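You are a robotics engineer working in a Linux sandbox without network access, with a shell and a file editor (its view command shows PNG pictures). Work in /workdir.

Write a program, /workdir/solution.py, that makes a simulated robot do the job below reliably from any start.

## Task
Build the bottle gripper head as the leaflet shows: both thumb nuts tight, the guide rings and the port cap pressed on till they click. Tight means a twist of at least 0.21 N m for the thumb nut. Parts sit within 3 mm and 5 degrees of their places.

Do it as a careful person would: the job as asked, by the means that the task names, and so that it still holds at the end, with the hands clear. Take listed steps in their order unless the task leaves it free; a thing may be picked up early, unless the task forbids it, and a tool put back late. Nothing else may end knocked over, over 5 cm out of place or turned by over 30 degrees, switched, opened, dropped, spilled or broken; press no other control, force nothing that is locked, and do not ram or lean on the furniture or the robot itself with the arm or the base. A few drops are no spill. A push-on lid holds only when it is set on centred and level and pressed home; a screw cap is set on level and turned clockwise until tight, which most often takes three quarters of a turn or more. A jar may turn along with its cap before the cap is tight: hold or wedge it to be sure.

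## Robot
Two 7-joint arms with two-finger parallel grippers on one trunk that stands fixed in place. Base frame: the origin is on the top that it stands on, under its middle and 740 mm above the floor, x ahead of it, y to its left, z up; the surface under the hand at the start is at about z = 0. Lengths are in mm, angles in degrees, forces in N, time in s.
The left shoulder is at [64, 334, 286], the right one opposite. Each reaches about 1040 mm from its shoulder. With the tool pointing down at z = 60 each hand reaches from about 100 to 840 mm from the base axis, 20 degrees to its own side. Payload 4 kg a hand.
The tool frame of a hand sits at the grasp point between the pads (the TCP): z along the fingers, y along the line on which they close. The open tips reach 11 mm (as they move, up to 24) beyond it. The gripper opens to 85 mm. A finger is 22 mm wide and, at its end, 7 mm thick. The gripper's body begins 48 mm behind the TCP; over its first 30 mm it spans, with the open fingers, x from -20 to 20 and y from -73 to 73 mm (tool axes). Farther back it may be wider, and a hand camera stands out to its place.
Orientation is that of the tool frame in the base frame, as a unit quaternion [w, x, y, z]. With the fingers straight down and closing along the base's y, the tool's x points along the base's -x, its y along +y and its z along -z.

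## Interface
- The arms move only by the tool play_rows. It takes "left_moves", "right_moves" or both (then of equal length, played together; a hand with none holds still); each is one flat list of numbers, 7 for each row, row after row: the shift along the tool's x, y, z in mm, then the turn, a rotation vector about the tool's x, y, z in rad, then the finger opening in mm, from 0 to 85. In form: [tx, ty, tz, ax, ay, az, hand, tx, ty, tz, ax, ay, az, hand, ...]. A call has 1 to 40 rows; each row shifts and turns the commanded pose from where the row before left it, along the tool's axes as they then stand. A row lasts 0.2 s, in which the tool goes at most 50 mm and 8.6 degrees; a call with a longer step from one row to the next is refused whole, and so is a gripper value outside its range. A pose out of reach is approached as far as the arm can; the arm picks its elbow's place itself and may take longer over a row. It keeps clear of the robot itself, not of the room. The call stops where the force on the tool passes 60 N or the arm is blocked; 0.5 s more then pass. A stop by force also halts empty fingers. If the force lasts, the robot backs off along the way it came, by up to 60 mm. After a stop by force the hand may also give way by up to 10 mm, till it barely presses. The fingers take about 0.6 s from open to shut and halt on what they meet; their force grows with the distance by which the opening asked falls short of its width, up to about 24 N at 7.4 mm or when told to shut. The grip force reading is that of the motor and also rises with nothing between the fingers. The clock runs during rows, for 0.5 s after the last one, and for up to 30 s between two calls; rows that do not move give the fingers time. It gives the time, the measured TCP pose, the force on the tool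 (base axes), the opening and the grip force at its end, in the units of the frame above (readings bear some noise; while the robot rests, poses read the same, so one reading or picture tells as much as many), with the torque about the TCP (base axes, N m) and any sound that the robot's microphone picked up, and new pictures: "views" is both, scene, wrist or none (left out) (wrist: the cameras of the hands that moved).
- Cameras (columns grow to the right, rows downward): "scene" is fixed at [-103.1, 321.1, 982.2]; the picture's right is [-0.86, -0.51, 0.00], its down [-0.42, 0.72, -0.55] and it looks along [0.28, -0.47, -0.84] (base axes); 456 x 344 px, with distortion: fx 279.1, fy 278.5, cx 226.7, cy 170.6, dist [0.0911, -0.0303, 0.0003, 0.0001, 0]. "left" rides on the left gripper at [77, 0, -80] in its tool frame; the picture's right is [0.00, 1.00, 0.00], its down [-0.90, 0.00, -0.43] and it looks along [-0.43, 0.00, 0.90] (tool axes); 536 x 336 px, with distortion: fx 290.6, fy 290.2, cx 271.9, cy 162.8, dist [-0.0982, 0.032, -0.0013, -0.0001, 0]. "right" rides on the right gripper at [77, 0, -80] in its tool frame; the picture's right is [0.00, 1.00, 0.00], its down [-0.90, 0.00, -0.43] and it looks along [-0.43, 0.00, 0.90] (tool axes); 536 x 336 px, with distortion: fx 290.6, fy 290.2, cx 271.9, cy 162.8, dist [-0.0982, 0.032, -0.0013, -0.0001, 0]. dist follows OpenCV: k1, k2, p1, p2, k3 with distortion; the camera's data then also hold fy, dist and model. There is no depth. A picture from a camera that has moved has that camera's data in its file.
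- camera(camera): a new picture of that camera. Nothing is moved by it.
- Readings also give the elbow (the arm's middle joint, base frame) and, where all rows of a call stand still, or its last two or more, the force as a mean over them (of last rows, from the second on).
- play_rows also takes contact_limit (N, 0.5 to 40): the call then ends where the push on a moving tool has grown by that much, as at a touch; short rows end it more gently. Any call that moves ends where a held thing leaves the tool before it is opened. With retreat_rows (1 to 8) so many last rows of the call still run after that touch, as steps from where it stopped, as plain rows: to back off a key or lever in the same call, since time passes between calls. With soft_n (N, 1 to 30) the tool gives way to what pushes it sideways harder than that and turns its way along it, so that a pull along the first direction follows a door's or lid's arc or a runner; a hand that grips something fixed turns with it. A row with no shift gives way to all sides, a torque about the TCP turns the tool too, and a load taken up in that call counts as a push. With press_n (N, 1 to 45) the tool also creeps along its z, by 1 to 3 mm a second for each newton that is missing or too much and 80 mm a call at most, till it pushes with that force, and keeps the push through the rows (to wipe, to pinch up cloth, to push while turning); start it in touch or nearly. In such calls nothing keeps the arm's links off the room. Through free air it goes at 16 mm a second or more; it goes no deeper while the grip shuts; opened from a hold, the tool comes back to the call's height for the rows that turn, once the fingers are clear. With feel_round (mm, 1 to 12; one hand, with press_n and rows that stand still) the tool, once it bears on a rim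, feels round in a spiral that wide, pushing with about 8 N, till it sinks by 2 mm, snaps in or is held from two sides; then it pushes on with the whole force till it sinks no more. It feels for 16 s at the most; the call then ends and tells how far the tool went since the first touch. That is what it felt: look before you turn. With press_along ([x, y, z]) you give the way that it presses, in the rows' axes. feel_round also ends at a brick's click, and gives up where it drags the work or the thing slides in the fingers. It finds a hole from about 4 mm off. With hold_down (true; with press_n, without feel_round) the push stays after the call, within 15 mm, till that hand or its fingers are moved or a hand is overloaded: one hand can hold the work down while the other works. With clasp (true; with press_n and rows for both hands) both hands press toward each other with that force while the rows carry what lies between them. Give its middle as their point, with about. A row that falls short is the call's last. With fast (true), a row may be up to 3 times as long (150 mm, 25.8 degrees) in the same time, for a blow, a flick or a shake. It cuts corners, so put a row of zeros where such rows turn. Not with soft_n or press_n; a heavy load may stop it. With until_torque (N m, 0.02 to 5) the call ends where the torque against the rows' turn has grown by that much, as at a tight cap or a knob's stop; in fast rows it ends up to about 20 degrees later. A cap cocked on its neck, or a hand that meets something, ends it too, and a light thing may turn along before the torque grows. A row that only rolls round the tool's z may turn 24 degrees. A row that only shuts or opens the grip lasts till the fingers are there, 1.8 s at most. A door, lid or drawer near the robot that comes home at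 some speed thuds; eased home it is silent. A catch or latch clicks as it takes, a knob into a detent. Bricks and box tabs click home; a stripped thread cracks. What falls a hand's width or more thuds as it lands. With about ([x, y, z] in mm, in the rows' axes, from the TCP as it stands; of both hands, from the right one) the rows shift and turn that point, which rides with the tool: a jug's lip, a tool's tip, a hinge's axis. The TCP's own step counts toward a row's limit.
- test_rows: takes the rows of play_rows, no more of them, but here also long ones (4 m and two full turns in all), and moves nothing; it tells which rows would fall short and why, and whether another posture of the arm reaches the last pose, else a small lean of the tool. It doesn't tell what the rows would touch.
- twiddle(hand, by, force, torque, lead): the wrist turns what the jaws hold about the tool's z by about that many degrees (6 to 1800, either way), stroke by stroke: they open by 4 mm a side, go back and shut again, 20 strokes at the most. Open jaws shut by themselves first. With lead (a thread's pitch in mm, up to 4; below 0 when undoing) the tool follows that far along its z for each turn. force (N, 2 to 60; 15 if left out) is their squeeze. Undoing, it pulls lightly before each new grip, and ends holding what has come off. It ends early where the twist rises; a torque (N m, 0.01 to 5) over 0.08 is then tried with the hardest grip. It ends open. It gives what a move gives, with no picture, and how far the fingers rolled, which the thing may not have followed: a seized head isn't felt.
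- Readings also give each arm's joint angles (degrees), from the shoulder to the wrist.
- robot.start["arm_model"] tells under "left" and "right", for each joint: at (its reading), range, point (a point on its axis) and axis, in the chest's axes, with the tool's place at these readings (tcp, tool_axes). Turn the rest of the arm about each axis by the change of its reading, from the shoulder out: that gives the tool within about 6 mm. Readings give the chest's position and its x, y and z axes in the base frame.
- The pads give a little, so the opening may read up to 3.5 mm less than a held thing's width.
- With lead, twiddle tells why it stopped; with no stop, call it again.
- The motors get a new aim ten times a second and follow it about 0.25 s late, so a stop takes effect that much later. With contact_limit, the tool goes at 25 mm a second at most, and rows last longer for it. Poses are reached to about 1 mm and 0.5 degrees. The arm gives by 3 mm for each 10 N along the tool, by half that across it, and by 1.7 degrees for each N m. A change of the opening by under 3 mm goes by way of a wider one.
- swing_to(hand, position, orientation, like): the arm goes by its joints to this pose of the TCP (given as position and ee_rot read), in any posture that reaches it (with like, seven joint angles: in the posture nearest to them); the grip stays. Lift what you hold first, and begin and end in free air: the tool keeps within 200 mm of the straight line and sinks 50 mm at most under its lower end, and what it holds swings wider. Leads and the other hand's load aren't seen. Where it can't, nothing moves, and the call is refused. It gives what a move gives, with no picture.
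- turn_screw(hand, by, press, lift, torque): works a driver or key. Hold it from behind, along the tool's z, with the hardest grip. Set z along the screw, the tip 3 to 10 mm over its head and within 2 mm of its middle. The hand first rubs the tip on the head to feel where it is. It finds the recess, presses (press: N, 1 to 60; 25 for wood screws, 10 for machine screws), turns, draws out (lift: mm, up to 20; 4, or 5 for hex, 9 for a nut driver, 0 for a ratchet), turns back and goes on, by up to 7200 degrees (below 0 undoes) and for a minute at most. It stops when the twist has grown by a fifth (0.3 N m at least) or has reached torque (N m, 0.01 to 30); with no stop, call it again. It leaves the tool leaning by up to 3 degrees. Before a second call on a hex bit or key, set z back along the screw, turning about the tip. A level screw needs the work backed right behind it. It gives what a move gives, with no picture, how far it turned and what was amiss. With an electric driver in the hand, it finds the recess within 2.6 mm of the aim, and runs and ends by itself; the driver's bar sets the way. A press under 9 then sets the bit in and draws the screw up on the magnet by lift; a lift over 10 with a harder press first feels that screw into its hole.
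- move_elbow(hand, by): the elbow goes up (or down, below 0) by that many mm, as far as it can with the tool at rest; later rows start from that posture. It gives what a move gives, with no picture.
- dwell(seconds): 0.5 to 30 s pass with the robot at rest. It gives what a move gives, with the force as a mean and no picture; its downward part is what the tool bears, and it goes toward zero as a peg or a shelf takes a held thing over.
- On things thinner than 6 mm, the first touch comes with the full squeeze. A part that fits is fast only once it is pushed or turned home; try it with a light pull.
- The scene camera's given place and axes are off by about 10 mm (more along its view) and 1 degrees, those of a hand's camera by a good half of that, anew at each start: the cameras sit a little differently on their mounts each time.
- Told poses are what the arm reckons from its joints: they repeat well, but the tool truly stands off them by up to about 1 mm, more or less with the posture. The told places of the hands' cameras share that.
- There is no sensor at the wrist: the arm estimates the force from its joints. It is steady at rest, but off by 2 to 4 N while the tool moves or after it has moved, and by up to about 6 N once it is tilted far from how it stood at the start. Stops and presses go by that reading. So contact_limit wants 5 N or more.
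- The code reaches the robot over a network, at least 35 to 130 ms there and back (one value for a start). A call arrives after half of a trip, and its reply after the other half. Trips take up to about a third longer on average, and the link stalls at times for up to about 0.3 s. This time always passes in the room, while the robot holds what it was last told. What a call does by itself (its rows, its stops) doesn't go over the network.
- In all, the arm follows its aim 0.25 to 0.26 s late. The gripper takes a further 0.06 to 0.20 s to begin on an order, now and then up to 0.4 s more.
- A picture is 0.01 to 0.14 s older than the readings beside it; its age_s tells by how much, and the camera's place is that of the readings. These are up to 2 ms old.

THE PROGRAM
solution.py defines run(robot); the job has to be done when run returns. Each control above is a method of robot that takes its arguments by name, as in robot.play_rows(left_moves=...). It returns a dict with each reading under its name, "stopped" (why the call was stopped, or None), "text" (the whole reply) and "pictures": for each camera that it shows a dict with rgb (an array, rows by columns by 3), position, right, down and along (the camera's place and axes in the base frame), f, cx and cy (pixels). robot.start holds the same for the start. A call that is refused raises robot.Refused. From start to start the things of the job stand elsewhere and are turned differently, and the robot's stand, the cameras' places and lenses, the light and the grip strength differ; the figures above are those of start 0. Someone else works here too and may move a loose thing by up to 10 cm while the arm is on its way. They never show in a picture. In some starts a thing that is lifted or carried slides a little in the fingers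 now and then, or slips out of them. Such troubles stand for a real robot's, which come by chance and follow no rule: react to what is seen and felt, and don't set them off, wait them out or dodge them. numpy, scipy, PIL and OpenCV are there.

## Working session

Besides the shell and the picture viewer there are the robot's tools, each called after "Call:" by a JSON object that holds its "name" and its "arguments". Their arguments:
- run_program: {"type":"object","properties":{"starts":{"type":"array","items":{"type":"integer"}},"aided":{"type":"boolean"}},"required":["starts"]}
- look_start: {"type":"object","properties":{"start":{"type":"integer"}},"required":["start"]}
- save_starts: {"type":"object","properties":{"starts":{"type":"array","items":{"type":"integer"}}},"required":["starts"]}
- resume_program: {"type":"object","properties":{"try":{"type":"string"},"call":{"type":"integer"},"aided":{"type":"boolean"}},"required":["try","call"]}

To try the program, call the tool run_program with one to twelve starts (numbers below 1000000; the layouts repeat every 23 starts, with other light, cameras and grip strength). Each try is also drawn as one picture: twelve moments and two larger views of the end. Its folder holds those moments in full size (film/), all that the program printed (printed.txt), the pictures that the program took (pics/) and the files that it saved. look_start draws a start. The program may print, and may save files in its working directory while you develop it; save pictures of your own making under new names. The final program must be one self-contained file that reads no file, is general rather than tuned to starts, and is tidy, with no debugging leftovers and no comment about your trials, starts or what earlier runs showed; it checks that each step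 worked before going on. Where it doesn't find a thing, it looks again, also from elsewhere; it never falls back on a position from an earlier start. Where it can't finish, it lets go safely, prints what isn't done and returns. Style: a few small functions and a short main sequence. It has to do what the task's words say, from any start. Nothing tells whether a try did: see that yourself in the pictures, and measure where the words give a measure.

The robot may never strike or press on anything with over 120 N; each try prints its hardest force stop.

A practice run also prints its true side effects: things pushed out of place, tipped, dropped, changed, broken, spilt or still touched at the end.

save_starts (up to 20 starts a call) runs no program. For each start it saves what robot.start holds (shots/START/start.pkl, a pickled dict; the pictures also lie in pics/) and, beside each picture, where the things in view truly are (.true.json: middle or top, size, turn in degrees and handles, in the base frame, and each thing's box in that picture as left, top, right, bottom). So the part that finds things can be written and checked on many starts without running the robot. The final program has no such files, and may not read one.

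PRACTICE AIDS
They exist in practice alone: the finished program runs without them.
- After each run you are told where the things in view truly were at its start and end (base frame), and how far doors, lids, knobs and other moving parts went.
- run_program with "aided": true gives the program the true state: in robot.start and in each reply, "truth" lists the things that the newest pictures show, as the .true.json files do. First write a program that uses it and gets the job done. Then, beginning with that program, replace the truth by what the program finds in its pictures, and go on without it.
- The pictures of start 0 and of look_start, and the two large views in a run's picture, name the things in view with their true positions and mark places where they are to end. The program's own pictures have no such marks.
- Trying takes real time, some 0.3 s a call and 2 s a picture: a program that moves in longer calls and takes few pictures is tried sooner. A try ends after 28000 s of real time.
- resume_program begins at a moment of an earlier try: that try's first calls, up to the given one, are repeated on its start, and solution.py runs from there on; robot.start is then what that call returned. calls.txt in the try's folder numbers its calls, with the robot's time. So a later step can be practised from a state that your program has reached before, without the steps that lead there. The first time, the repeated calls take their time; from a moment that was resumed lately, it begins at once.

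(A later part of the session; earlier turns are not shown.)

```bash
cd /workdir; cut -c1-260 runs/045_start75/log.txt | head -90
```

```text
   0.0    picture v001 #1 
   0.0 SHOWS (clamp plate, [ 0.   0.  59.5])
   0.0    picture v002 #2 shows
   0.0    presence 0.00
 299.4    #3 r play_ 8  [ 248.2 -200.6  277.8] [-80.4  19.8   0.1] w 68.0 F [1.2 0.7 2.2] Tz 0.05 j 5 3 -50 f0  
 301.0    #4 r play_ 3  [ 248.4 -200.5  277.6] [-80.4  19.9  -0.1] w 84.8 F [1.  1.4 1. ] Tz 0.04 j 6 3 -50 f0  
 301.0    picture v003 #5 shows
 301.0    presence 0.44
 305.4    #6 r play_ 16  [ 305.7 -314.1  296.6] [160.2   5.1  -0. ] w 84.8 F [1.  1.3 1.1] Tz -0.11 j -21 -3 -20 f0  
 305.4    picture v004 #7 shows
 305.4    presence 0.41
 305.4    shows -> False cpu 1.0
 305.4 SEARCH (clamp plate, ([ 418. -158.   10.], [ 418. -158.   10.]))
 310.5    #8 r play_ 16  [ 410.2 -116.9  230.3] [-79.9   5.3   0.3] w 84.8 F [0.6 1.2 0.7] Tz -0.1 j 3 26 -47 f0  
 310.5    picture v005 #9 search
 315.1    #10 r play_ 19  [ 403.9 -145.1  233.1] [139.9  -9.9   0.2] w 84.8 F [ 0.1 -0.3  2.4] Tz 0.01 j 25 15 -13 f0  
 315.1    picture v006 #11 search
 315.1    fit in <genexpr> <clamp plate [ 422.  -229.9   40.9] [ 88.4  -3.3 -80. ]> moved [4.6 6.4 0.3] [-4.7  0.3  2.2] share 0.49
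 315.1    fit in <genexpr> <clamp plate [ 422.  -229.9   40.9] [ 88.4  -3.3 -60. ]> moved [-10.2  -1.8  -3.3] [-13.5   0.6   1.3] share 0.29
 315.1    fit in <genexpr> <clamp plate [ 422.  -229.9   40.9] [ 88.4  -3.3 -40. ]> moved [-4.5 -1.9 -8.4] [-15.7  -2.3   1.9] share 0.23
 315.1    fit in <genexpr> <clamp plate [ 422.  -229.9   40.9] [ 88.4  -3.3 -20. ]> moved [ 12.3  -5.1 -10.3] [-10.6   0.5   1. ] share 0.18
 315.1    fit in <genexpr> <clamp plate [ 422.  -229.9   40.9] [88.4 -3.3 -0. ]> moved [-2.7  8.4 -5.6] [ 9.7 -0.9  2.4] share 0.15
 315.1    fit in <genexpr> <clamp plate [ 422.  -229.9   40.9] [88.4 -3.3 20. ]> moved [ 8.2 -9.8  7.5] [10.1  1.2  3.6] share 0.15
 315.1    fit in <genexpr> <clamp plate [ 422.  -229.9   40.9] [88.4 -3.3 40. ]> moved [-8.3 -4.8  3.2] [13.5  1.6  1.3] share 0.27
 315.1    fit in <genexpr> <clamp plate [ 422.  -229.9   40.9] [88.4 -3.3 60. ]> moved [-3.2  3.3 -6. ] [15.1 -0.4 -1.7] share 0.28
 315.1    fit in <genexpr> <clamp plate [ 422.  -229.9   40.9] [88.4 -3.3 80. ]> moved [ 3.3 -4.  -5.1] [ 7.2 -0.2 -2.9] share 0.38
 315.1    fit in <genexpr> <clamp plate [ 422.7 -205.9   42.2] [ 88.4  -3.3 -80. ]> moved [-1.3 -0.4  0.8] [-3.4  0.3  1.5] share 0.32
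 315.1    fit in <genexpr> <clamp plate [ 422.7 -205.9   42.2] [ 88.4  -3.3 -60. ]> moved [ 3.1 -5.3 -2.1] [-10.9   0.5   1. ] share 0.30
 315.1    fit in <genexpr> <clamp plate [ 422.7 -205.9   42.2] [ 88.4  -3.3 -40. ]> moved [-2.2 -9.9 -7.5] [-7.1 -2.9  1.9] share 0.20
 315.1    fit in <genexpr> <clamp plate [ 422.7 -205.9   42.2] [ 88.4  -3.3 -20. ]> moved [ 9.9 -9.9 -7. ] [-4.9 -1.1  3.1] share 0.17
 315.1    fit in <genexpr> <clamp plate [ 422.7 -205.9   42.2] [88.4 -3.3 -0. ]> moved [ 3.7  4.6 -5.9] [ 8.7  0.5 -1.1] share 0.14
 315.1    fit in <genexpr> <clamp plate [ 422.7 -205.9   42.2] [88.4 -3.3 20. ]> moved [ 7.1 -8.6  5.6] [7.1 2.8 4. ] share 0.17
 315.1    fit in <genexpr> <clamp plate [ 422.7 -205.9   42.2] [88.4 -3.3 40. ]> moved [ 6.  -3.7  2.2] [12.6 -1.3  3.3] share 0.21
 315.1    fit in <genexpr> <clamp plate [ 422.7 -205.9   42.2] [88.4 -3.3 60. ]> moved [ 6.7  7.4 -7.4] [13.5  2.   0.8] share 0.28
 315.1    fit in <genexpr> <clamp plate [ 422.7 -205.9   42.2] [88.4 -3.3 80. ]> moved [10.2 -9.3 -3. ] [ 2.2 -0.   0.5] share 0.38
 315.1    fit in <genexpr> <clamp plate [ 423.3 -182.    43.6] [ 88.4  -3.3 -80. ]> moved [-0.5  9.5 -2.4] [-9.4  0.1 -0.1] share 0.46
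 315.1    fit in <genexpr> <clamp plate [ 423.3 -182.    43.6] [ 88.4  -3.3 -60. ]> moved [-15.3  -2.1  -4. ] [-11.5   1.2   2.2] share 0.31
 315.1    fit in <genexpr> <clamp plate [ 423.3 -182.    43.6] [ 88.4  -3.3 -40. ]> moved [ 9.2 -8.4 -8.8] [-12.7   2.3  -1.9] share 0.19
 315.1    fit in <genexpr> <clamp plate [ 423.3 -182.    43.6] [ 88.4  -3.3 -20. ]> moved [-1.8 -9.5 -5.8] [-6.8  0.6 -3.3] share 0.18
 315.1    fit in <genexpr> <clamp plate [ 423.3 -182.    43.6] [88.4 -3.3 -0. ]> moved [ -0.  -10.5   0.1] [-1.9  0.8 -2.7] share 0.14
 315.1    fit in <genexpr> <clamp plate [ 423.3 -182.    43.6] [88.4 -3.3 20. ]> moved [  0.9 -10.    7.4] [8.1 2.4 3.1] share 0.15
 315.1    fit in <genexpr> <clamp plate [ 423.3 -182.    43.6] [88.4 -3.3 40. ]> moved [ -6.  -10.    0.4] [13.5  2.  -1.4] share 0.29
 315.1    fit in <genexpr> <clamp plate [ 423.3 -182.    43.6] [88.4 -3.3 60. ]> moved [ 4.2  0.8 -5.8] [14.1  0.7 -0.7] share 0.27
 315.1    fit in <genexpr> <clamp plate [ 423.3 -182.    43.6] [88.4 -3.3 80. ]> moved [ 2.1  6.6 -3.2] [4.  0.1 0.5] share 0.45
 315.1    fit in <genexpr> <clamp plate [ 424. -158.   45.] [ 88.4  -3.3 -80. ]> moved [ 0.5 10.3 -0.2] [-4.   0.3  2.7] share 0.51
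 315.1    fit in <genexpr> <clamp plate [ 424. -158.   45.] [ 88.4  -3.3 -60. ]> moved [-0.5  3.6 -3.9] [-16.1   0.5  -0.5] share 0.36
 315.1    fit in <genexpr> <clamp plate [ 424. -158.   45.] [ 88.4  -3.3 -40. ]> moved [ 6.8 -5.3 -9.3] [-11.9   0.7  -1.6] share 0.23
 315.1    fit in <genexpr> <clamp plate [ 424. -158.   45.] [ 88.4  -3.3 -20. ]> moved [ 6.3 -9.5 -5.9] [-9.9  1.8  0.9] share 0.18
 315.1    fit in <genexpr> <clamp plate [ 424. -158.   45.] [88.4 -3.3 -0. ]> moved [ 10.8 -10.4  -8. ] [-1.5 -1.9 -4. ] share 0.16
 315.1    fit in <genexpr> <clamp plate [ 424. -158.   45.] [88.4 -3.3 20. ]> moved [ 0.9 -9.3  7.5] [5.7 0.2 3. ] share 0.17
 315.1    fit in <genexpr> <clamp plate [ 424. -158.   45.] [88.4 -3.3 40. ]> moved [-3.6 -8.6 -2.2] [ 8.5  2.  -1.7] share 0.23
 315.1    fit in <genexpr> <clamp plate [ 424. -158.   45.] [88.4 -3.3 60. ]> moved [ 3.5  0.4 -6.8] [14.2 -0.2  0.9] share 0.31
 315.1    fit in <genexpr> <clamp plate [ 424. -158.   45.] [88.4 -3.3 80. ]> moved [ -2.4 -12.6  -7. ] [ 9.9 -0.1 -0.5] share 0.65
 315.1    fit in <genexpr> <clamp plate [ 424.7 -134.    46.4] [ 88.4  -3.3 -80. ]> moved [-0.5  4.4 -0.2] [-4.6  0.3 -2.6] share 0.44
 315.1    fit in <genexpr> <clamp plate [ 424.7 -134.    46.4] [ 88.4  -3.3 -60. ]> moved [-6.8 -1.  -2.7] [-16.    0.9   2.1] share 0.34
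 315.1    fit in <genexpr> <clamp plate [ 424.7 -134.    46.4] [ 88.4  -3.3 -40. ]> moved [10.2 -9.2 -6.3] [-11.4   2.1  -1.9] share 0.22
 315.1    fit in <genexpr> <clamp plate [ 424.7 -134.    46.4] [ 88.4  -3.3 -20. ]> moved [-5.9 -8.2 -8.6] [-11.2  -1.6  -1. ] share 0.21
 315.1    fit in <genexpr> <clamp plate [ 424.7 -134.    46.4] [88.4 -3.3 -0. ]> moved [10.8 -8.8 -1.8] [ 1.4 -1.1  0.6] share 0.16
 315.1    fit in <genexpr> <clamp plate [ 424.7 -134.    46.4] [88.4 -3.3 20. ]> moved [ 9.3 -9.9  4.4] [11.1  0.6  0. ] share 0.19
 315.1    fit in <genexpr> <clamp plate [ 424.7 -134.    46.4] [88.4 -3.3 40. ]> moved [-2.7 -9.9  0.7] [10.4 -1.   1.5] share 0.22
 315.1    fit in <genexpr> <clamp plate [ 424.7 -134.    46.4] [88.4 -3.3 60. ]> moved [ 8.9  3.8 -7.7] [13.4  1.1 -1.5] share 0.28
 315.1    fit in <genexpr> <clamp plate [ 424.7 -134.    46.4] [88.4 -3.3 80. ]> moved [  3.7 -10.2  -3.8] [2.7 0.1 0.5] share 0.41
 315.1    fit in <genexpr> <clamp plate [ 425.3 -110.1   47.8] [ 88.4  -3.3 -80. ]> moved [-14.9   8.   -1.4] [-7.5  0.4 -0.6] share 0.44
 315.1    fit in <genexpr> <clamp plate [ 425.3 -110.1   47.8] [ 88.4  -3.3 -60. ]> moved [ 9.9 -2.1 -3.2] [-13.    0.6   1.4] share 0.37
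 315.1    fit in <genexpr> <clamp plate [ 425.3 -110.1   47.8] [ 88.4  -3.3 -40. ]> moved [-9.5 -4.8 -9.4] [-13.2   1.   -1. ] share 0.23
 315.1    fit in <genexpr> <clamp plate [ 425.3 -110.1   47.8] [ 88.4  -3.3 -20. ]> moved [ -8.1  -9.1 -10.4] [-7.9  0.7 -2. ] share 0.19
 315.1    fit in <genexpr> <clamp plate [ 425.3 -110.1   47.8] [88.4 -3.3 -0. ]> moved [-4.3  1.2 -6.9] [-5.  -1.3  2.1] share 0.16
 315.1    fit in <genexpr> <clamp plate [ 425.3 -110.1   47.8] [88.4 -3.3 20. ]> moved [-4.5 -9.5  5.3] [11.  -1.4  1.1] share 0.19
 315.1    fit in <genexpr> <clamp plate [ 425.3 -110.1   47.8] [88.4 -3.3 40. ]> moved [ 5.2 -8.4 -1. ] [ 6.5 -0.5  0.9] share 0.24
 315.1    fit in <genexpr> <clamp plate [ 425.3 -110.1   47.8] [88.4 -3.3 60. ]> moved [ 2.6  4.9 -7.2] [11.9  1.7  3. ] share 0.29
 315.1    fit in <genexpr> <clamp plate [ 425.3 -110.1   47.8] [88.4 -3.3 80. ]> moved [ 7.9  9.2 -2.8] [ 3.1  0.2 -1.5] share 0.40
 315.1    fit in <genexpr> <clamp plate [426.  -86.1  49.1] [ 88.4  -3.3 -80. ]> moved [-5.2  8.5 -0.2] [-3.7  0.2 -1.4] share 0.46
 315.1    fit in <genexpr> <clamp plate [426.  -86.1  49.1] [ 88.4  -3.3 -60. ]> moved [-3.  -0.6 -4. ] [-13.4  -0.    0. ] share 0.36
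 315.1    fit in <genexpr> <clamp plate [426.  -86.1  49.1] [ 88.4  -3.3 -40. ]> moved [ 3.6 -9.7 -6. ] [-11.    1.4   1.6] share 0.25
 315.1    fit in <genexpr> <clamp plate [426.  -86.1  49.1] [ 88.4  -3.3 -20. ]> moved [ 1.3 -8.7 -7.7] [-7.4 -2.3  1.9] share 0.16
 315.1    fit in <genexpr> <clamp plate [426.  -86.1  49.1] [88.4 -3.3 -0. ]> moved [-6.5 -3.3 -4.5] [-2.9  0.7 -1.9] share 0.14
 315.1    fit in <genexpr> <clamp plate [426.  -86.1  49.1] [88.4 -3.3 20. ]> moved [-2.3 -9.8  4.2] [11.2 -0.1  0.3] share 0.19
 315.1    fit in <genexpr> <clamp plate [426.  -86.1  49.1] [88.4 -3.3 40. ]> moved [-1.  -6.   0.1] [ 7.7 -1.3  2. ] share 0.24
 315.1    fit in <genexpr> <clamp plate [426.  -86.1  49.1] [88.4 -3.3 60. ]> moved [ 5.  -1.3 -7.1] [13.9 -1.1  1.7] share 0.32
 315.1    fit in <genexpr> <clamp plate [426.  -86.1  49.1] [88.4 -3.3 80. ]> moved [-0.1  7.2 -5.9] [ 8.9  0.3 -0.2] share 0.38
 315.1    fit in find_tipped_plate <clamp plate [ 419.3 -159.4   31.3] [88.3 -2.9 89.9]> moved [ 0.3 -2.6 -0.5] [ 0.2  0.2 -1.9] share 0.68
 315.1    fit in find_tipped_plate <clamp plate [ 416.8 -241.8   27.2] [88.3 -2.9 89.9]> moved [ 0.2 -0.3 -0.2] [ 0.1  0.2 -1.7] share 0.54
 315.1    fit in find_tipped_plate <clamp plate [421.8 -77.1  35.4] [88.3 -2.9 89.9]> moved [ 2.1 -0.1 -2.6] [ 5.2 -0.2 -0.1] share 0.53
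 315.1    fit in find_tipped_plate <clamp plate [ 422.5 -156.9   34.9] [ 88.5  -0.6 -84. ]> moved [-2.2  5.8 -3. ] [-5.9  0.  -0.1] share 0.68
 315.1    fit in find_tipped_plate <clamp plate [ 420.3 -239.3   34. ] [ 88.5  -0.6 -84. ]> moved [-1.   0.  -0.2] [-0.4 -0.   0.5] share 0.42
 315.1    fit in find_tipped_plate <clamp plate [424.7 -74.4  35.7] [ 88.5  -0.6 -84. ]> moved [-4.2 -0.1 -3.1] [-6.2  0.1  0.4] share 0.56
 315.1    fit in find_tipped_plate <clamp plate [ 420.7 -224.9   34.9] [ 88.5  -1.1 -84.7]> moved [ 0.2  0.4 -0.1] [0.  0.  0.4] share 0.44
 315.1    fit in find_tipped_plate <clamp plate [ 418.6 -307.3   33.3] [ 88.5  -1.1 -84.7]> moved [ 1.5 -0.2 -0.2] [ 0.3 -0.2  0.4] share 0.36
 315.1    fit in find_tipped_plate <clamp plate [ 422.9 -142.4   36.4] [ 88.5  -1.1 -84.7]> moved [-4.   2.5 -0.2] [ 0.   0.1 -1.3] share 0.48
 315.1    fit in find_tipped_plate <clamp plate [424.5 -90.8  40.5] [ 88.   -4.7 -83.6]> moved [ 4.7  1.8 -2.7] [-6.1 -0.2 -0. ] share 0.47
```

```bash
cd /workdir; cut -c1-260 runs/046_start106/log.txt | head -130
```

```text
   0.0    picture v001 #1 
   0.0 SHOWS (clamp plate, [ 0.   0.  59.5])
   0.0    picture v002 #2 shows
   0.0    presence 1.37
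   0.0    shows -> True cpu 0.4
   0.0 RUB_DOWN (clamp plate, [ 264.9 -240.3  112. ])
 345.9    #3 r play_ 3  [ 264.6 -197.6  173. ] [-89.6   0.2   0.5] w 16.0 F [ 0.3 -1.2 -0.6] Tz 0.0 j 7 4 -27 f0  
 347.1    #4 r play_ 3  [ 264.5 -240.5  179.3] [-90.1  -0.2  -0. ] w 16.0 F [ 1.9  1.3 -2.1] Tz -0.02 j 1 0 -22 f0  
 349.4    #5 r play_ 13 {'contact_limit': 6} [ 264.5 -240.2  153.8] [-90.  -0.   0.] w 16.4 F [ 1.3 -1.4  2.4] Tz 0.05 j 2 4 -22 f0 STOP 
 358.0    #6 r play_ 40 {'press_n': 8} [ 265.4 -239.4  153.1] [-90.    0.1   0.1] w 16.0 F [-1.4 -1.9 10.2] Tz 0.06 j 2 4 -22 f0  
 359.0    #7 r play_ 2  [ 264.6 -241.   175.5] [-90.1   0.1   0.2] w 15.6 F [ 1.2  0.3 -3.2] Tz 0.02 j 2 0 -22 f0  
 359.0    rub_down -> 16.07 cpu 0.2
 359.0 SEARCH (clamp plate, ([ 354. -200.  178.], [ 354. -200.  178.]))
 361.8    #8 r play_ 11  [ 336.7 -206.1  233.1] [-160.2   -9.6   -0.3] w 15.6 F [ 1.   0.6 -1.2] Tz 0.03 j 0 -1 -23 f0  
 363.6    #9 r play_ 3  [ 336.2 -206.2  232.9] [-160.1  -10.1   -0.2] w 85.0 F [ 0.6 -0.2  0.3] Tz 0.02 j 0 -2 -23 f0  
 363.6    picture v003 #10 search
 366.8    #11 r play_ 13  [ 361.3 -241.9  231. ] [99.8  4.8  0.3] w 85.0 F [-1.8 -1.1 -1.7] Tz -0.06 j -2 7 -14 f0  
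 366.8    picture v004 #12 search
 366.8    fit in <genexpr> <clamp plate [ 260.4 -313.7   39.3] [ 91.9  -4.5 -80. ]> moved [-5.6 -1.6 10.2] [-6.2  2.4 -1.3] share 0.49
 366.8    fit in <genexpr> <clamp plate [ 260.4 -313.7   39.3] [ 91.9  -4.5 -60. ]> moved [2.8 2.5 9.4] [-5.6  2.  -0.2] share 0.22
 366.8    fit in <genexpr> <clamp plate [ 260.4 -313.7   39.3] [ 91.9  -4.5 -40. ]> moved [ 7.3 -0.7  8.4] [ 4.6  3.2 -1.6] share 0.21
 366.8    fit in <genexpr> <clamp plate [ 260.4 -313.7   39.3] [ 91.9  -4.5 -20. ]> moved [ 1.  -7.8 -2. ] [ 5.4  3.8 -1.1] share 0.25
 366.8    fit in <genexpr> <clamp plate [ 260.4 -313.7   39.3] [91.9 -4.5  0. ]> moved [ 2.5 -6.3  5.4] [ 6.5  0.1 -1.7] share 0.26
 366.8    fit in <genexpr> <clamp plate [ 260.4 -313.7   39.3] [91.9 -4.5 20. ]> moved [ 2.6 -3.2  7.6] [-8.6 -0.6 -1.9] share 0.26
 366.8    fit in <genexpr> <clamp plate [ 260.4 -313.7   39.3] [91.9 -4.5 40. ]> moved [ 6.5 -5.3 -8.9] [-0.3 -1.7 -1.6] share 0.27
 366.8    fit in <genexpr> <clamp plate [ 260.4 -313.7   39.3] [91.9 -4.5 60. ]> moved [16.  -4.2 -8.2] [-9.9 -2.3 -1.2] share 0.24
 366.8    fit in <genexpr> <clamp plate [ 260.4 -313.7   39.3] [91.9 -4.5 80. ]> moved [ 6.  -3.3 -7.2] [-4.5 -1.9 -2. ] share 0.20
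 366.8    fit in <genexpr> <clamp plate [ 259.6 -289.8   41.2] [ 91.9  -4.5 -80. ]> moved [0.4 7.5 7.9] [-6.1  2.5  1.7] share 0.52
 366.8    fit in <genexpr> <clamp plate [ 259.6 -289.8   41.2] [ 91.9  -4.5 -60. ]> moved [-5.7  1.5  9. ] [-7.3  3.2  2.1] share 0.21
 366.8    fit in <genexpr> <clamp plate [ 259.6 -289.8   41.2] [ 91.9  -4.5 -40. ]> moved [ 3.9  5.7 -5.8] [ 3.6 -1.1 -1.2] share 0.20
 366.8    fit in <genexpr> <clamp plate [ 259.6 -289.8   41.2] [ 91.9  -4.5 -20. ]> moved [-14.7 -10.2   1.7] [ 8.4  2.7 -1.7] share 0.26
 366.8    fit in <genexpr> <clamp plate [ 259.6 -289.8   41.2] [91.9 -4.5  0. ]> moved [-10.8  -6.2   5.6] [ 0.3  3.5 -1.7] share 0.24
 366.8    fit in <genexpr> <clamp plate [ 259.6 -289.8   41.2] [91.9 -4.5 20. ]> moved [ 2.9 -3.5  1. ] [10.  -1.  -2.3] share 0.28
 366.8    fit in <genexpr> <clamp plate [ 259.6 -289.8   41.2] [91.9 -4.5 40. ]> moved [ 1.7 -5.1 -6.6] [-0.3 -1.1 -2.3] share 0.28
 366.8    fit in <genexpr> <clamp plate [ 259.6 -289.8   41.2] [91.9 -4.5 60. ]> moved [-15.9  -6.1  -0.9] [-4.5 -1.7 -1.8] share 0.23
 366.8    fit in <genexpr> <clamp plate [ 259.6 -289.8   41.2] [91.9 -4.5 80. ]> moved [11.2 -7.8  6.6] [-13.3  -2.1  -2.8] share 0.24
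 366.8    fit in <genexpr> <clamp plate [ 258.8 -265.9   43.1] [ 91.9  -4.5 -80. ]> moved [ 4.6  6.9 12.1] [-6.4  2.7  0.3] share 0.45
 366.8    fit in <genexpr> <clamp plate [ 258.8 -265.9   43.1] [ 91.9  -4.5 -60. ]> moved [-10.7   3.8   8.1] [-9.3  2.8  1.2] share 0.22
 366.8    fit in <genexpr> <clamp plate [ 258.8 -265.9   43.1] [ 91.9  -4.5 -40. ]> moved [-15.3  -4.7   5. ] [-2.7  3.4 -1.1] share 0.20
 366.8    fit in <genexpr> <clamp plate [ 258.8 -265.9   43.1] [ 91.9  -4.5 -20. ]> moved [-9.3 -8.7 -4. ] [ 6.2  3.4 -1.2] share 0.26
 366.8    fit in <genexpr> <clamp plate [ 258.8 -265.9   43.1] [91.9 -4.5  0. ]> moved [13.5 -6.2 -3.9] [-1.8  2.8 -2.6] share 0.27
 366.8    fit in <genexpr> <clamp plate [ 258.8 -265.9   43.1] [91.9 -4.5 20. ]> moved [-14.6  -3.4   3.8] [ 8.9  2.4 -3.4] share 0.29
 366.8    fit in <genexpr> <clamp plate [ 258.8 -265.9   43.1] [91.9 -4.5 40. ]> moved [-10.   -5.7  -4.3] [-4.1 -0.2 -2.9] share 0.27
 366.8    fit in <genexpr> <clamp plate [ 258.8 -265.9   43.1] [91.9 -4.5 60. ]> moved [-7.9  5.6  4.3] [-7.2 -2.2 -1.1] share 0.24
 366.8    fit in <genexpr> <clamp plate [ 258.8 -265.9   43.1] [91.9 -4.5 80. ]> moved [ 9.3  3.6 -7. ] [ 3.2 -2.4 -2.7] share 0.21
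 366.8    fit in <genexpr> <clamp plate [ 258. -242.   45.] [ 91.9  -4.5 -80. ]> moved [0.4 3.1 6.4] [-6.1  2.4  0.8] share 0.47
 366.8    fit in <genexpr> <clamp plate [ 258. -242.   45.] [ 91.9  -4.5 -60. ]> moved [-15.2   8.9  10.4] [-9.4  3.   0. ] share 0.28
 366.8    fit in <genexpr> <clamp plate [ 258. -242.   45.] [ 91.9  -4.5 -40. ]> moved [-6.3  3.7 -2.5] [ 7.   2.8 -1.9] share 0.24
 366.8    fit in <genexpr> <clamp plate [ 258. -242.   45.] [ 91.9  -4.5 -20. ]> moved [ 7.2 -8.6 -6.5] [12.   3.1 -1.1] share 0.25
 366.8    fit in <genexpr> <clamp plate [ 258. -242.   45.] [91.9 -4.5  0. ]> moved [ 0.  -7.6  2.5] [ 5.9  1.9 -1.9] share 0.27
 366.8    fit in <genexpr> <clamp plate [ 258. -242.   45.] [91.9 -4.5 20. ]> moved [ 5.9 -6.4  6.4] [-4.4  2.  -3.2] share 0.28
 366.8    fit in <genexpr> <clamp plate [ 258. -242.   45.] [91.9 -4.5 40. ]> moved [-5.9 -3.5  3.5] [-8.6 -1.4 -2.1] share 0.27
 366.8    fit in <genexpr> <clamp plate [ 258. -242.   45.] [91.9 -4.5 60. ]> moved [ 2.8 -8.4  2.9] [-6.8 -0.8 -3.5] share 0.26
 366.8    fit in <genexpr> <clamp plate [ 258. -242.   45.] [91.9 -4.5 80. ]> moved [12.6 -2.3 -8.3] [-6.6 -3.1  1.9] share 0.20
 366.8    fit in <genexpr> <clamp plate [ 257.2 -218.1   46.9] [ 91.9  -4.5 -80. ]> moved [-9.7  4.1  5.6] [-6.1  2.5  1.8] share 0.30
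 366.8    fit in <genexpr> <clamp plate [ 257.2 -218.1   46.9] [ 91.9  -4.5 -60. ]> moved [-4.5 -7.   9.4] [-9.4  2.4 -0.4] share 0.22
 366.8    fit in <genexpr> <clamp plate [ 257.2 -218.1   46.9] [ 91.9  -4.5 -40. ]> moved [-1.4 -4.5  0.3] [-3.3  3.4 -0.9] share 0.22
 366.8    fit in <genexpr> <clamp plate [ 257.2 -218.1   46.9] [ 91.9  -4.5 -20. ]> moved [-9.6 -9.6 -6.8] [ 6.5  3.6 -1.2] share 0.28
 366.8    fit in <genexpr> <clamp plate [ 257.2 -218.1   46.9] [91.9 -4.5  0. ]> moved [15.1 -8.2 -2.6] [13.7  1.6 -3. ] share 0.31
 366.8    fit in <genexpr> <clamp plate [ 257.2 -218.1   46.9] [91.9 -4.5 20. ]> moved [12.6 -8.2  2.1] [-3.4 -0.1 -3.3] share 0.32
 366.8    fit in <genexpr> <clamp plate [ 257.2 -218.1   46.9] [91.9 -4.5 40. ]> moved [ 0.5 -5.8 -0.1] [-4.1 -1.7 -1.9] share 0.27
 366.8    fit in <genexpr> <clamp plate [ 257.2 -218.1   46.9] [91.9 -4.5 60. ]> moved [-9.9 -7.9 -0.7] [-11.4  -1.3  -2.8] share 0.23
 366.8    fit in <genexpr> <clamp plate [ 257.2 -218.1   46.9] [91.9 -4.5 80. ]> moved [10.6  3.5 -3.9] [ 2.2 -2.1 -3.1] share 0.20
 366.8    fit in <genexpr> <clamp plate [ 256.4 -194.2   48.8] [ 91.9  -4.5 -80. ]> moved [4.7 5.2 8.8] [-6.3  2.8  2. ] share 0.32
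 366.8    fit in <genexpr> <clamp plate [ 256.4 -194.2   48.8] [ 91.9  -4.5 -60. ]> moved [-12.8  -5.7   6.6] [-4.   1.8 -2. ] share 0.25
 366.8    fit in <genexpr> <clamp plate [ 256.4 -194.2   48.8] [ 91.9  -4.5 -40. ]> moved [-15.8  -5.    3.6] [ 3.8  2.6 -2.5] share 0.20
 366.8    fit in <genexpr> <clamp plate [ 256.4 -194.2   48.8] [ 91.9  -4.5 -20. ]> moved [-7.2 -9.8 -9.5] [ 8.9  1.9 -1.8] share 0.26
 366.8    fit in <genexpr> <clamp plate [ 256.4 -194.2   48.8] [91.9 -4.5  0. ]> moved [-12.3  -8.6  -1.5] [13.1  0.3 -3.2] share 0.32
 366.8    fit in <genexpr> <clamp plate [ 256.4 -194.2   48.8] [91.9 -4.5 20. ]> moved [ 2.1 -7.2  2.8] [10.1 -1.  -2.3] share 0.30
 366.8    fit in <genexpr> <clamp plate [ 256.4 -194.2   48.8] [91.9 -4.5 40. ]> moved [-2.7 -8.5  0.8] [-9.9 -0.5 -3.3] share 0.29
 366.8    fit in <genexpr> <clamp plate [ 256.4 -194.2   48.8] [91.9 -4.5 60. ]> moved [-4.4 -9.4  3.6] [-13.1  -2.3  -2.4] share 0.25
 366.8    fit in <genexpr> <clamp plate [ 256.4 -194.2   48.8] [91.9 -4.5 80. ]> moved [-3.3 -6.3  9.6] [ 0.1  2.9 -0.4] share 0.21
 366.8    fit in <genexpr> <clamp plate [ 255.6 -170.3   50.7] [ 91.9  -4.5 -80. ]> moved [ 6.9 -1.1  8.2] [-6.4  2.7  0.6] share 0.33
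 366.8    fit in <genexpr> <clamp plate [ 255.6 -170.3   50.7] [ 91.9  -4.5 -60. ]> moved [-7.3  2.5  7. ] [-6.6  2.6  2. ] share 0.22
 366.8    fit in <genexpr> <clamp plate [ 255.6 -170.3   50.7] [ 91.9  -4.5 -40. ]> moved [ 7.5 -0.9 -6.3] [-4.8  3.4 -1. ] share 0.22
 366.8    fit in <genexpr> <clamp plate [ 255.6 -170.3   50.7] [ 91.9  -4.5 -20. ]> moved [ 6.6 -5.3 -6.6] [10.1  0.1  2.6] share 0.20
 366.8    fit in <genexpr> <clamp plate [ 255.6 -170.3   50.7] [91.9 -4.5  0. ]> moved [-9.6 -9.5 -6.8] [ 3.3 -0.7 -0.1] share 0.22
 366.8    fit in <genexpr> <clamp plate [ 255.6 -170.3   50.7] [91.9 -4.5 20. ]> moved [-15.5  -8.8   3.1] [ 5.6  2.7 -3.5] share 0.27
 366.8    fit in <genexpr> <clamp plate [ 255.6 -170.3   50.7] [91.9 -4.5 40. ]> moved [-16.8  -7.9   3.3] [-11.2  -1.   -3.1] share 0.26
 366.8    fit in <genexpr> <clamp plate [ 255.6 -170.3   50.7] [91.9 -4.5 60. ]> moved [ 5.2 -3.6  0.7] [-12.4  -1.2  -2.6] share 0.20
 366.8    fit in <genexpr> <clamp plate [ 255.6 -170.3   50.7] [91.9 -4.5 80. ]> moved [-13.5  -4.4  -8.7] [-1.3 -2.1 -2.9] share 0.24
 366.8    fit in find_tipped_plate <clamp plate [ 250.5 -289.2   35.2] [ 89.6  -2.5 -85.9]> moved [-0.2 -0.1 -0. ] [-0.  -0.  -0.2] share 0.33
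 366.8    fit in find_tipped_plate <clamp plate [ 249.9 -371.7   31.6] [ 89.6  -2.5 -85.9]> moved [ 1.7 -0.1  0. ] [-0.   0.1  0. ] share 0.52
 366.8    fit in find_tipped_plate <clamp plate [ 251.  -206.8   38.9] [ 89.6  -2.5 -85.9]> moved [-0.2  0.  -0. ] [ 0.  -0.1 -0.1] share 0.44
 366.8    fit in find_tipped_plate <clamp plate [ 250.9 -319.9   42.2] [ 89.4  -5.5 -86. ]> moved [2.8 2.1 5.9] [ 0.1 -0.   0.3] share 0.37
 366.8    fit in find_tipped_plate <clamp plate [ 250.  -402.    34.3] [ 89.4  -5.5 -86. ]> moved [4.8 0.4 4.8] [ 0.  -0.4 -0.1] share 0.34
 366.8    fit in find_tipped_plate <clamp plate [ 251.7 -237.7   50.1] [ 89.4  -5.5 -86. ]> moved [1.2 1.6 5.8] [-0.  -0.1 -0.5] share 0.49
 366.8    fit in find_tipped_plate <clamp plate [ 251.1 -241.7   43.1] [ 89.6  -3.4 -85.9]> moved [-0.   0.7 -0.1] [-0.1  0.  -0.2] share 0.32
 366.8    fit in find_tipped_plate <clamp plate [ 250.6 -324.    38.2] [ 89.6  -3.4 -85.9]> moved [ 2.5 -0.7 -0. ] [-0.   0.  -0.4] share 0.32
 366.8    fit in find_tipped_plate <clamp plate [ 251.7 -159.3   48. ] [ 89.6  -3.4 -85.9]> moved [-0.3  0.2  0. ] [ 0.1 -0.1 -0.1] share 0.37
 366.8    fit in find_tipped_plate <clamp plate [ 245.6 -261.4   38.7] [ 89.3  -3.9 -86.2]> moved [ 1.4 -0.6  0.7] [ 1.9 -0.2 -0.3] share 0.51
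 366.8    fit in find_tipped_plate <clamp plate [ 244.5 -343.7   33.2] [ 89.3  -3.9 -86.2]> moved [-1.9  1.6 -0.3] [ 0.6 -0.5  0.4] share 0.35
 366.8    fit in find_tipped_plate <clamp plate [ 246.6 -179.1   44.3] [ 89.3  -3.9 -86.2]> moved [0.4 0.7 0.1] [ 0.1 -0.1 -0.8] share 0.28
 366.8    fit in find_tipped_plate <clamp plate [ 247.5 -163.9   53.7] [ 89.3  -3.6 -86.3]> moved [-4.1  1.2  1.2] [ 0.3 -0.4  0.1] share 0.30
 366.8    fit in find_tipped_plate <clamp plate [ 246.4 -246.2   48.4] [ 89.3  -3.6 -86.3]> moved [0.3 0.2 0.5] [1.1 0.1 0.3] share 0.28
 366.8    fit in find_tipped_plate <clamp plate [248.5 -81.5  58.9] [ 89.3  -3.6 -86.3]> moved [ 2.2 -0.5  0.5] [ 0.6 -0.2  0.4] share 0.22
 383.9    #13 r play_ 16  [ 340.1 -212.   233.9] [-139.4  -10.     0.4] w 85.0 F [-0.3  0.  -1.7] Tz -0.03 j -2 -1 -20 f0  
 383.9    picture v005 #14 search
 385.6    #15 r play_ 5  [ 403.8 -113.1  212.8] [-120.3   20.    -0.2] w 85.0 F [ 0.4 -0.4 -0.6] Tz -0.22 j 21 35 -27 f0  
 385.6    picture v006 #16 search
 385.6    fit in <genexpr> <clamp plate [ 267.2 -158.3  110.3] [-92.5   4.2 -80. ]> moved [0.6 0.7 4.9] [11.2 -2.2 -1.7] share 0.20
 385.6    fit in <genexpr> <clamp plate [ 267.2 -158.3  110.3] [-92.5   4.2 -60. ]> moved [ 0.1 -4.5  5.5] [20.  -0.8 -0.7] share 0.29
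 385.6    fit in <genexpr> <clamp plate [ 267.2 -158.3  110.3] [-92.5   4.2 -40. ]> moved [-0.9 -1.9  3.6] [ 3.5 -4.3 -0.6] share 0.34
 385.6    fit in <genexpr> <clamp plate [ 267.2 -158.3  110.3] [-92.5   4.2 -20. ]> moved [ 0.7 -0.1  2.3] [-2.5 -0.9  0.7] share 0.25
 385.6    fit in <genexpr> <clamp plate [ 267.2 -158.3  110.3] [-92.5   4.2   0. ]> moved [-0.4  2.8  6.4] [-16.1  -4.    1.7] share 0.31
 385.6    fit in <genexpr> <clamp plate [ 267.2 -158.3  110.3] [-92.5   4.2  20. ]> moved [ 0.5  6.8 -1.2] [-13.8   1.9  -0.2] share 0.18
 385.6    fit in <genexpr> <clamp plate [ 267.2 -158.3  110.3] [-92.5   4.2  40. ]> moved [-0.9  1.8 -0.1] [ 2.4 -1.1  1. ] share 0.19
 385.6    fit in <genexpr> <clamp plate [ 267.2 -158.3  110.3] [-92.5   4.2  60. ]> moved [ 0.9  4.4 -7.5] [ 5.2  1.6 -0.1] share 0.18
 385.6    fit in <genexpr> <clamp plate [ 267.2 -158.3  110.3] [-92.5   4.2  80. ]> moved [ 2.4  6.4 -8.4] [-12.9   2.1  -0. ] share 0.17
 385.6    fit in <genexpr> <clamp plate [ 266.1 -182.2  108.5] [-92.5   4.2 -80. ]> moved [12.7 -7.9 -4.5] [ 3.4 -0.  -0.7] share 0.23
 385.6    fit in <genexpr> <clamp plate [ 266.1 -182.2  108.5] [-92.5   4.2 -60. ]> moved [16.6 -4.3  1.4] [12.5 -2.6 -1.6] share 0.44
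 385.6    fit in <genexpr> <clamp plate [ 266.1 -182.2  108.5] [-92.5   4.2 -40. ]> moved [16.3 -2.2 -0.3] [ 1.8 -0.5 -0.6] share 0.43
 385.6    fit in <genexpr> <clamp plate [ 266.1 -182.2  108.5] [-92.5   4.2 -20. ]> moved [15.5 -0.1 -4.8] [-4.9  2.7  0.7] share 0.31
 385.6    fit in <genexpr> <clamp plate [ 266.1 -182.2  108.5] [-92.5   4.2   0. ]> moved [16.6  1.1  1.5] [-20.8  -2.1   1.2] share 0.47
 385.6    fit in <genexpr> <clamp plate [ 266.1 -182.2  108.5] [-92.5   4.2  20. ]> moved [14.8 -1.9  6.3] [-10.5   1.1  -2.2] share 0.23
 385.6    fit in <genexpr> <clamp plate [ 266.1 -182.2  108.5] [-92.5   4.2  40. ]> moved [ 5.4  7.2 -9.2] [11.  -0.7 -0.5] share 0.18
 385.6    fit in <genexpr> <clamp plate [ 266.1 -182.2  108.5] [-92.5   4.2  60. ]> moved [-5.9  0.4 -8.8] [-8.4  0.6  0.4] share 0.15
 385.6    fit in <genexpr> <clamp plate [ 266.1 -182.2  108.5] [-92.5   4.2  80. ]> moved [15.9  0.5 -3.3] [11.8  0.8 -0.3] share 0.21
 385.6    fit in <genexpr> <clamp plate [ 265.1 -206.1  106.8] [-92.5   4.2 -80. ]> moved [-6.2 -4.   4.6] [14.1 -3.7 -0.2] share 0.27
 385.6    fit in <genexpr> <clamp plate [ 265.1 -206.1  106.8] [-92.5   4.2 -60. ]> moved [-7.2 -5.2  6.5] [21.8 -4.7 -1.5] share 0.87
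 385.6    fit in <genexpr> <clamp plate [ 265.1 -206.1  106.8] [-92.5   4.2 -40. ]> moved [-7.2 -2.6  7.8] [ 2.  -4.9 -0.7] share 0.88
 385.6    fit in <genexpr> <clamp plate [ 265.1 -206.1  106.8] [-92.5   4.2 -20. ]> moved [-7.2  0.2  8.3] [-17.8  -4.9   0.2] share 0.88
 385.6    fit in <genexpr> <clamp plate [ 265.1 -206.1  106.8] [-92.5   4.2   0. ]> moved [-7.3  1.3  2.1] [-21.8  -2.6   1.2] share 0.47
 385.6    fit in <genexpr> <clamp plate [ 265.1 -206.1  106.8] [-92.5   4.2  20. ]> moved [-5.8 -1.2  8. ] [-7.5 -2.7  2.6] share 0.23
 385.6    fit in <genexpr> <clamp plate [ 265.1 -206.1  106.8] [-92.5   4.2  40. ]> moved [-7.1  2.  -5.9] [ 3.6 -1.9  3.9] share 0.23
 385.6    fit in <genexpr> <clamp plate [ 265.1 -206.1  106.8] [-92.5   4.2  60. ]> moved [-5.9  5.  -9.6] [-6.   0.5 -2.2] share 0.21
 385.6    fit in <genexpr> <clamp plate [ 265.1 -206.1  106.8] [-92.5   4.2  80. ]> moved [-7.5  5.2 -6.8] [-2.6  1.4  4. ] share 0.24
 385.6    fit in <genexpr> <clamp plate [ 264. -230.  105.] [-92.5   4.2 -80. ]> moved [12.1 -4.3  8. ] [15.4 -1.1 -0.1] share 0.22
 385.6    fit in <genexpr> <clamp plate [ 264. -230.  105.] [-92.5   4.2 -60. ]> moved [10.7 -5.3  5. ] [17.5 -1.4 -1. ] share 0.31
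 385.6    fit in <genexpr> <clamp plate [ 264. -230.  105.] [-92.5   4.2 -40. ]> moved [ 9.2 -3.   9.8] [ 3.3 -4.4 -0.6] share 0.36
```

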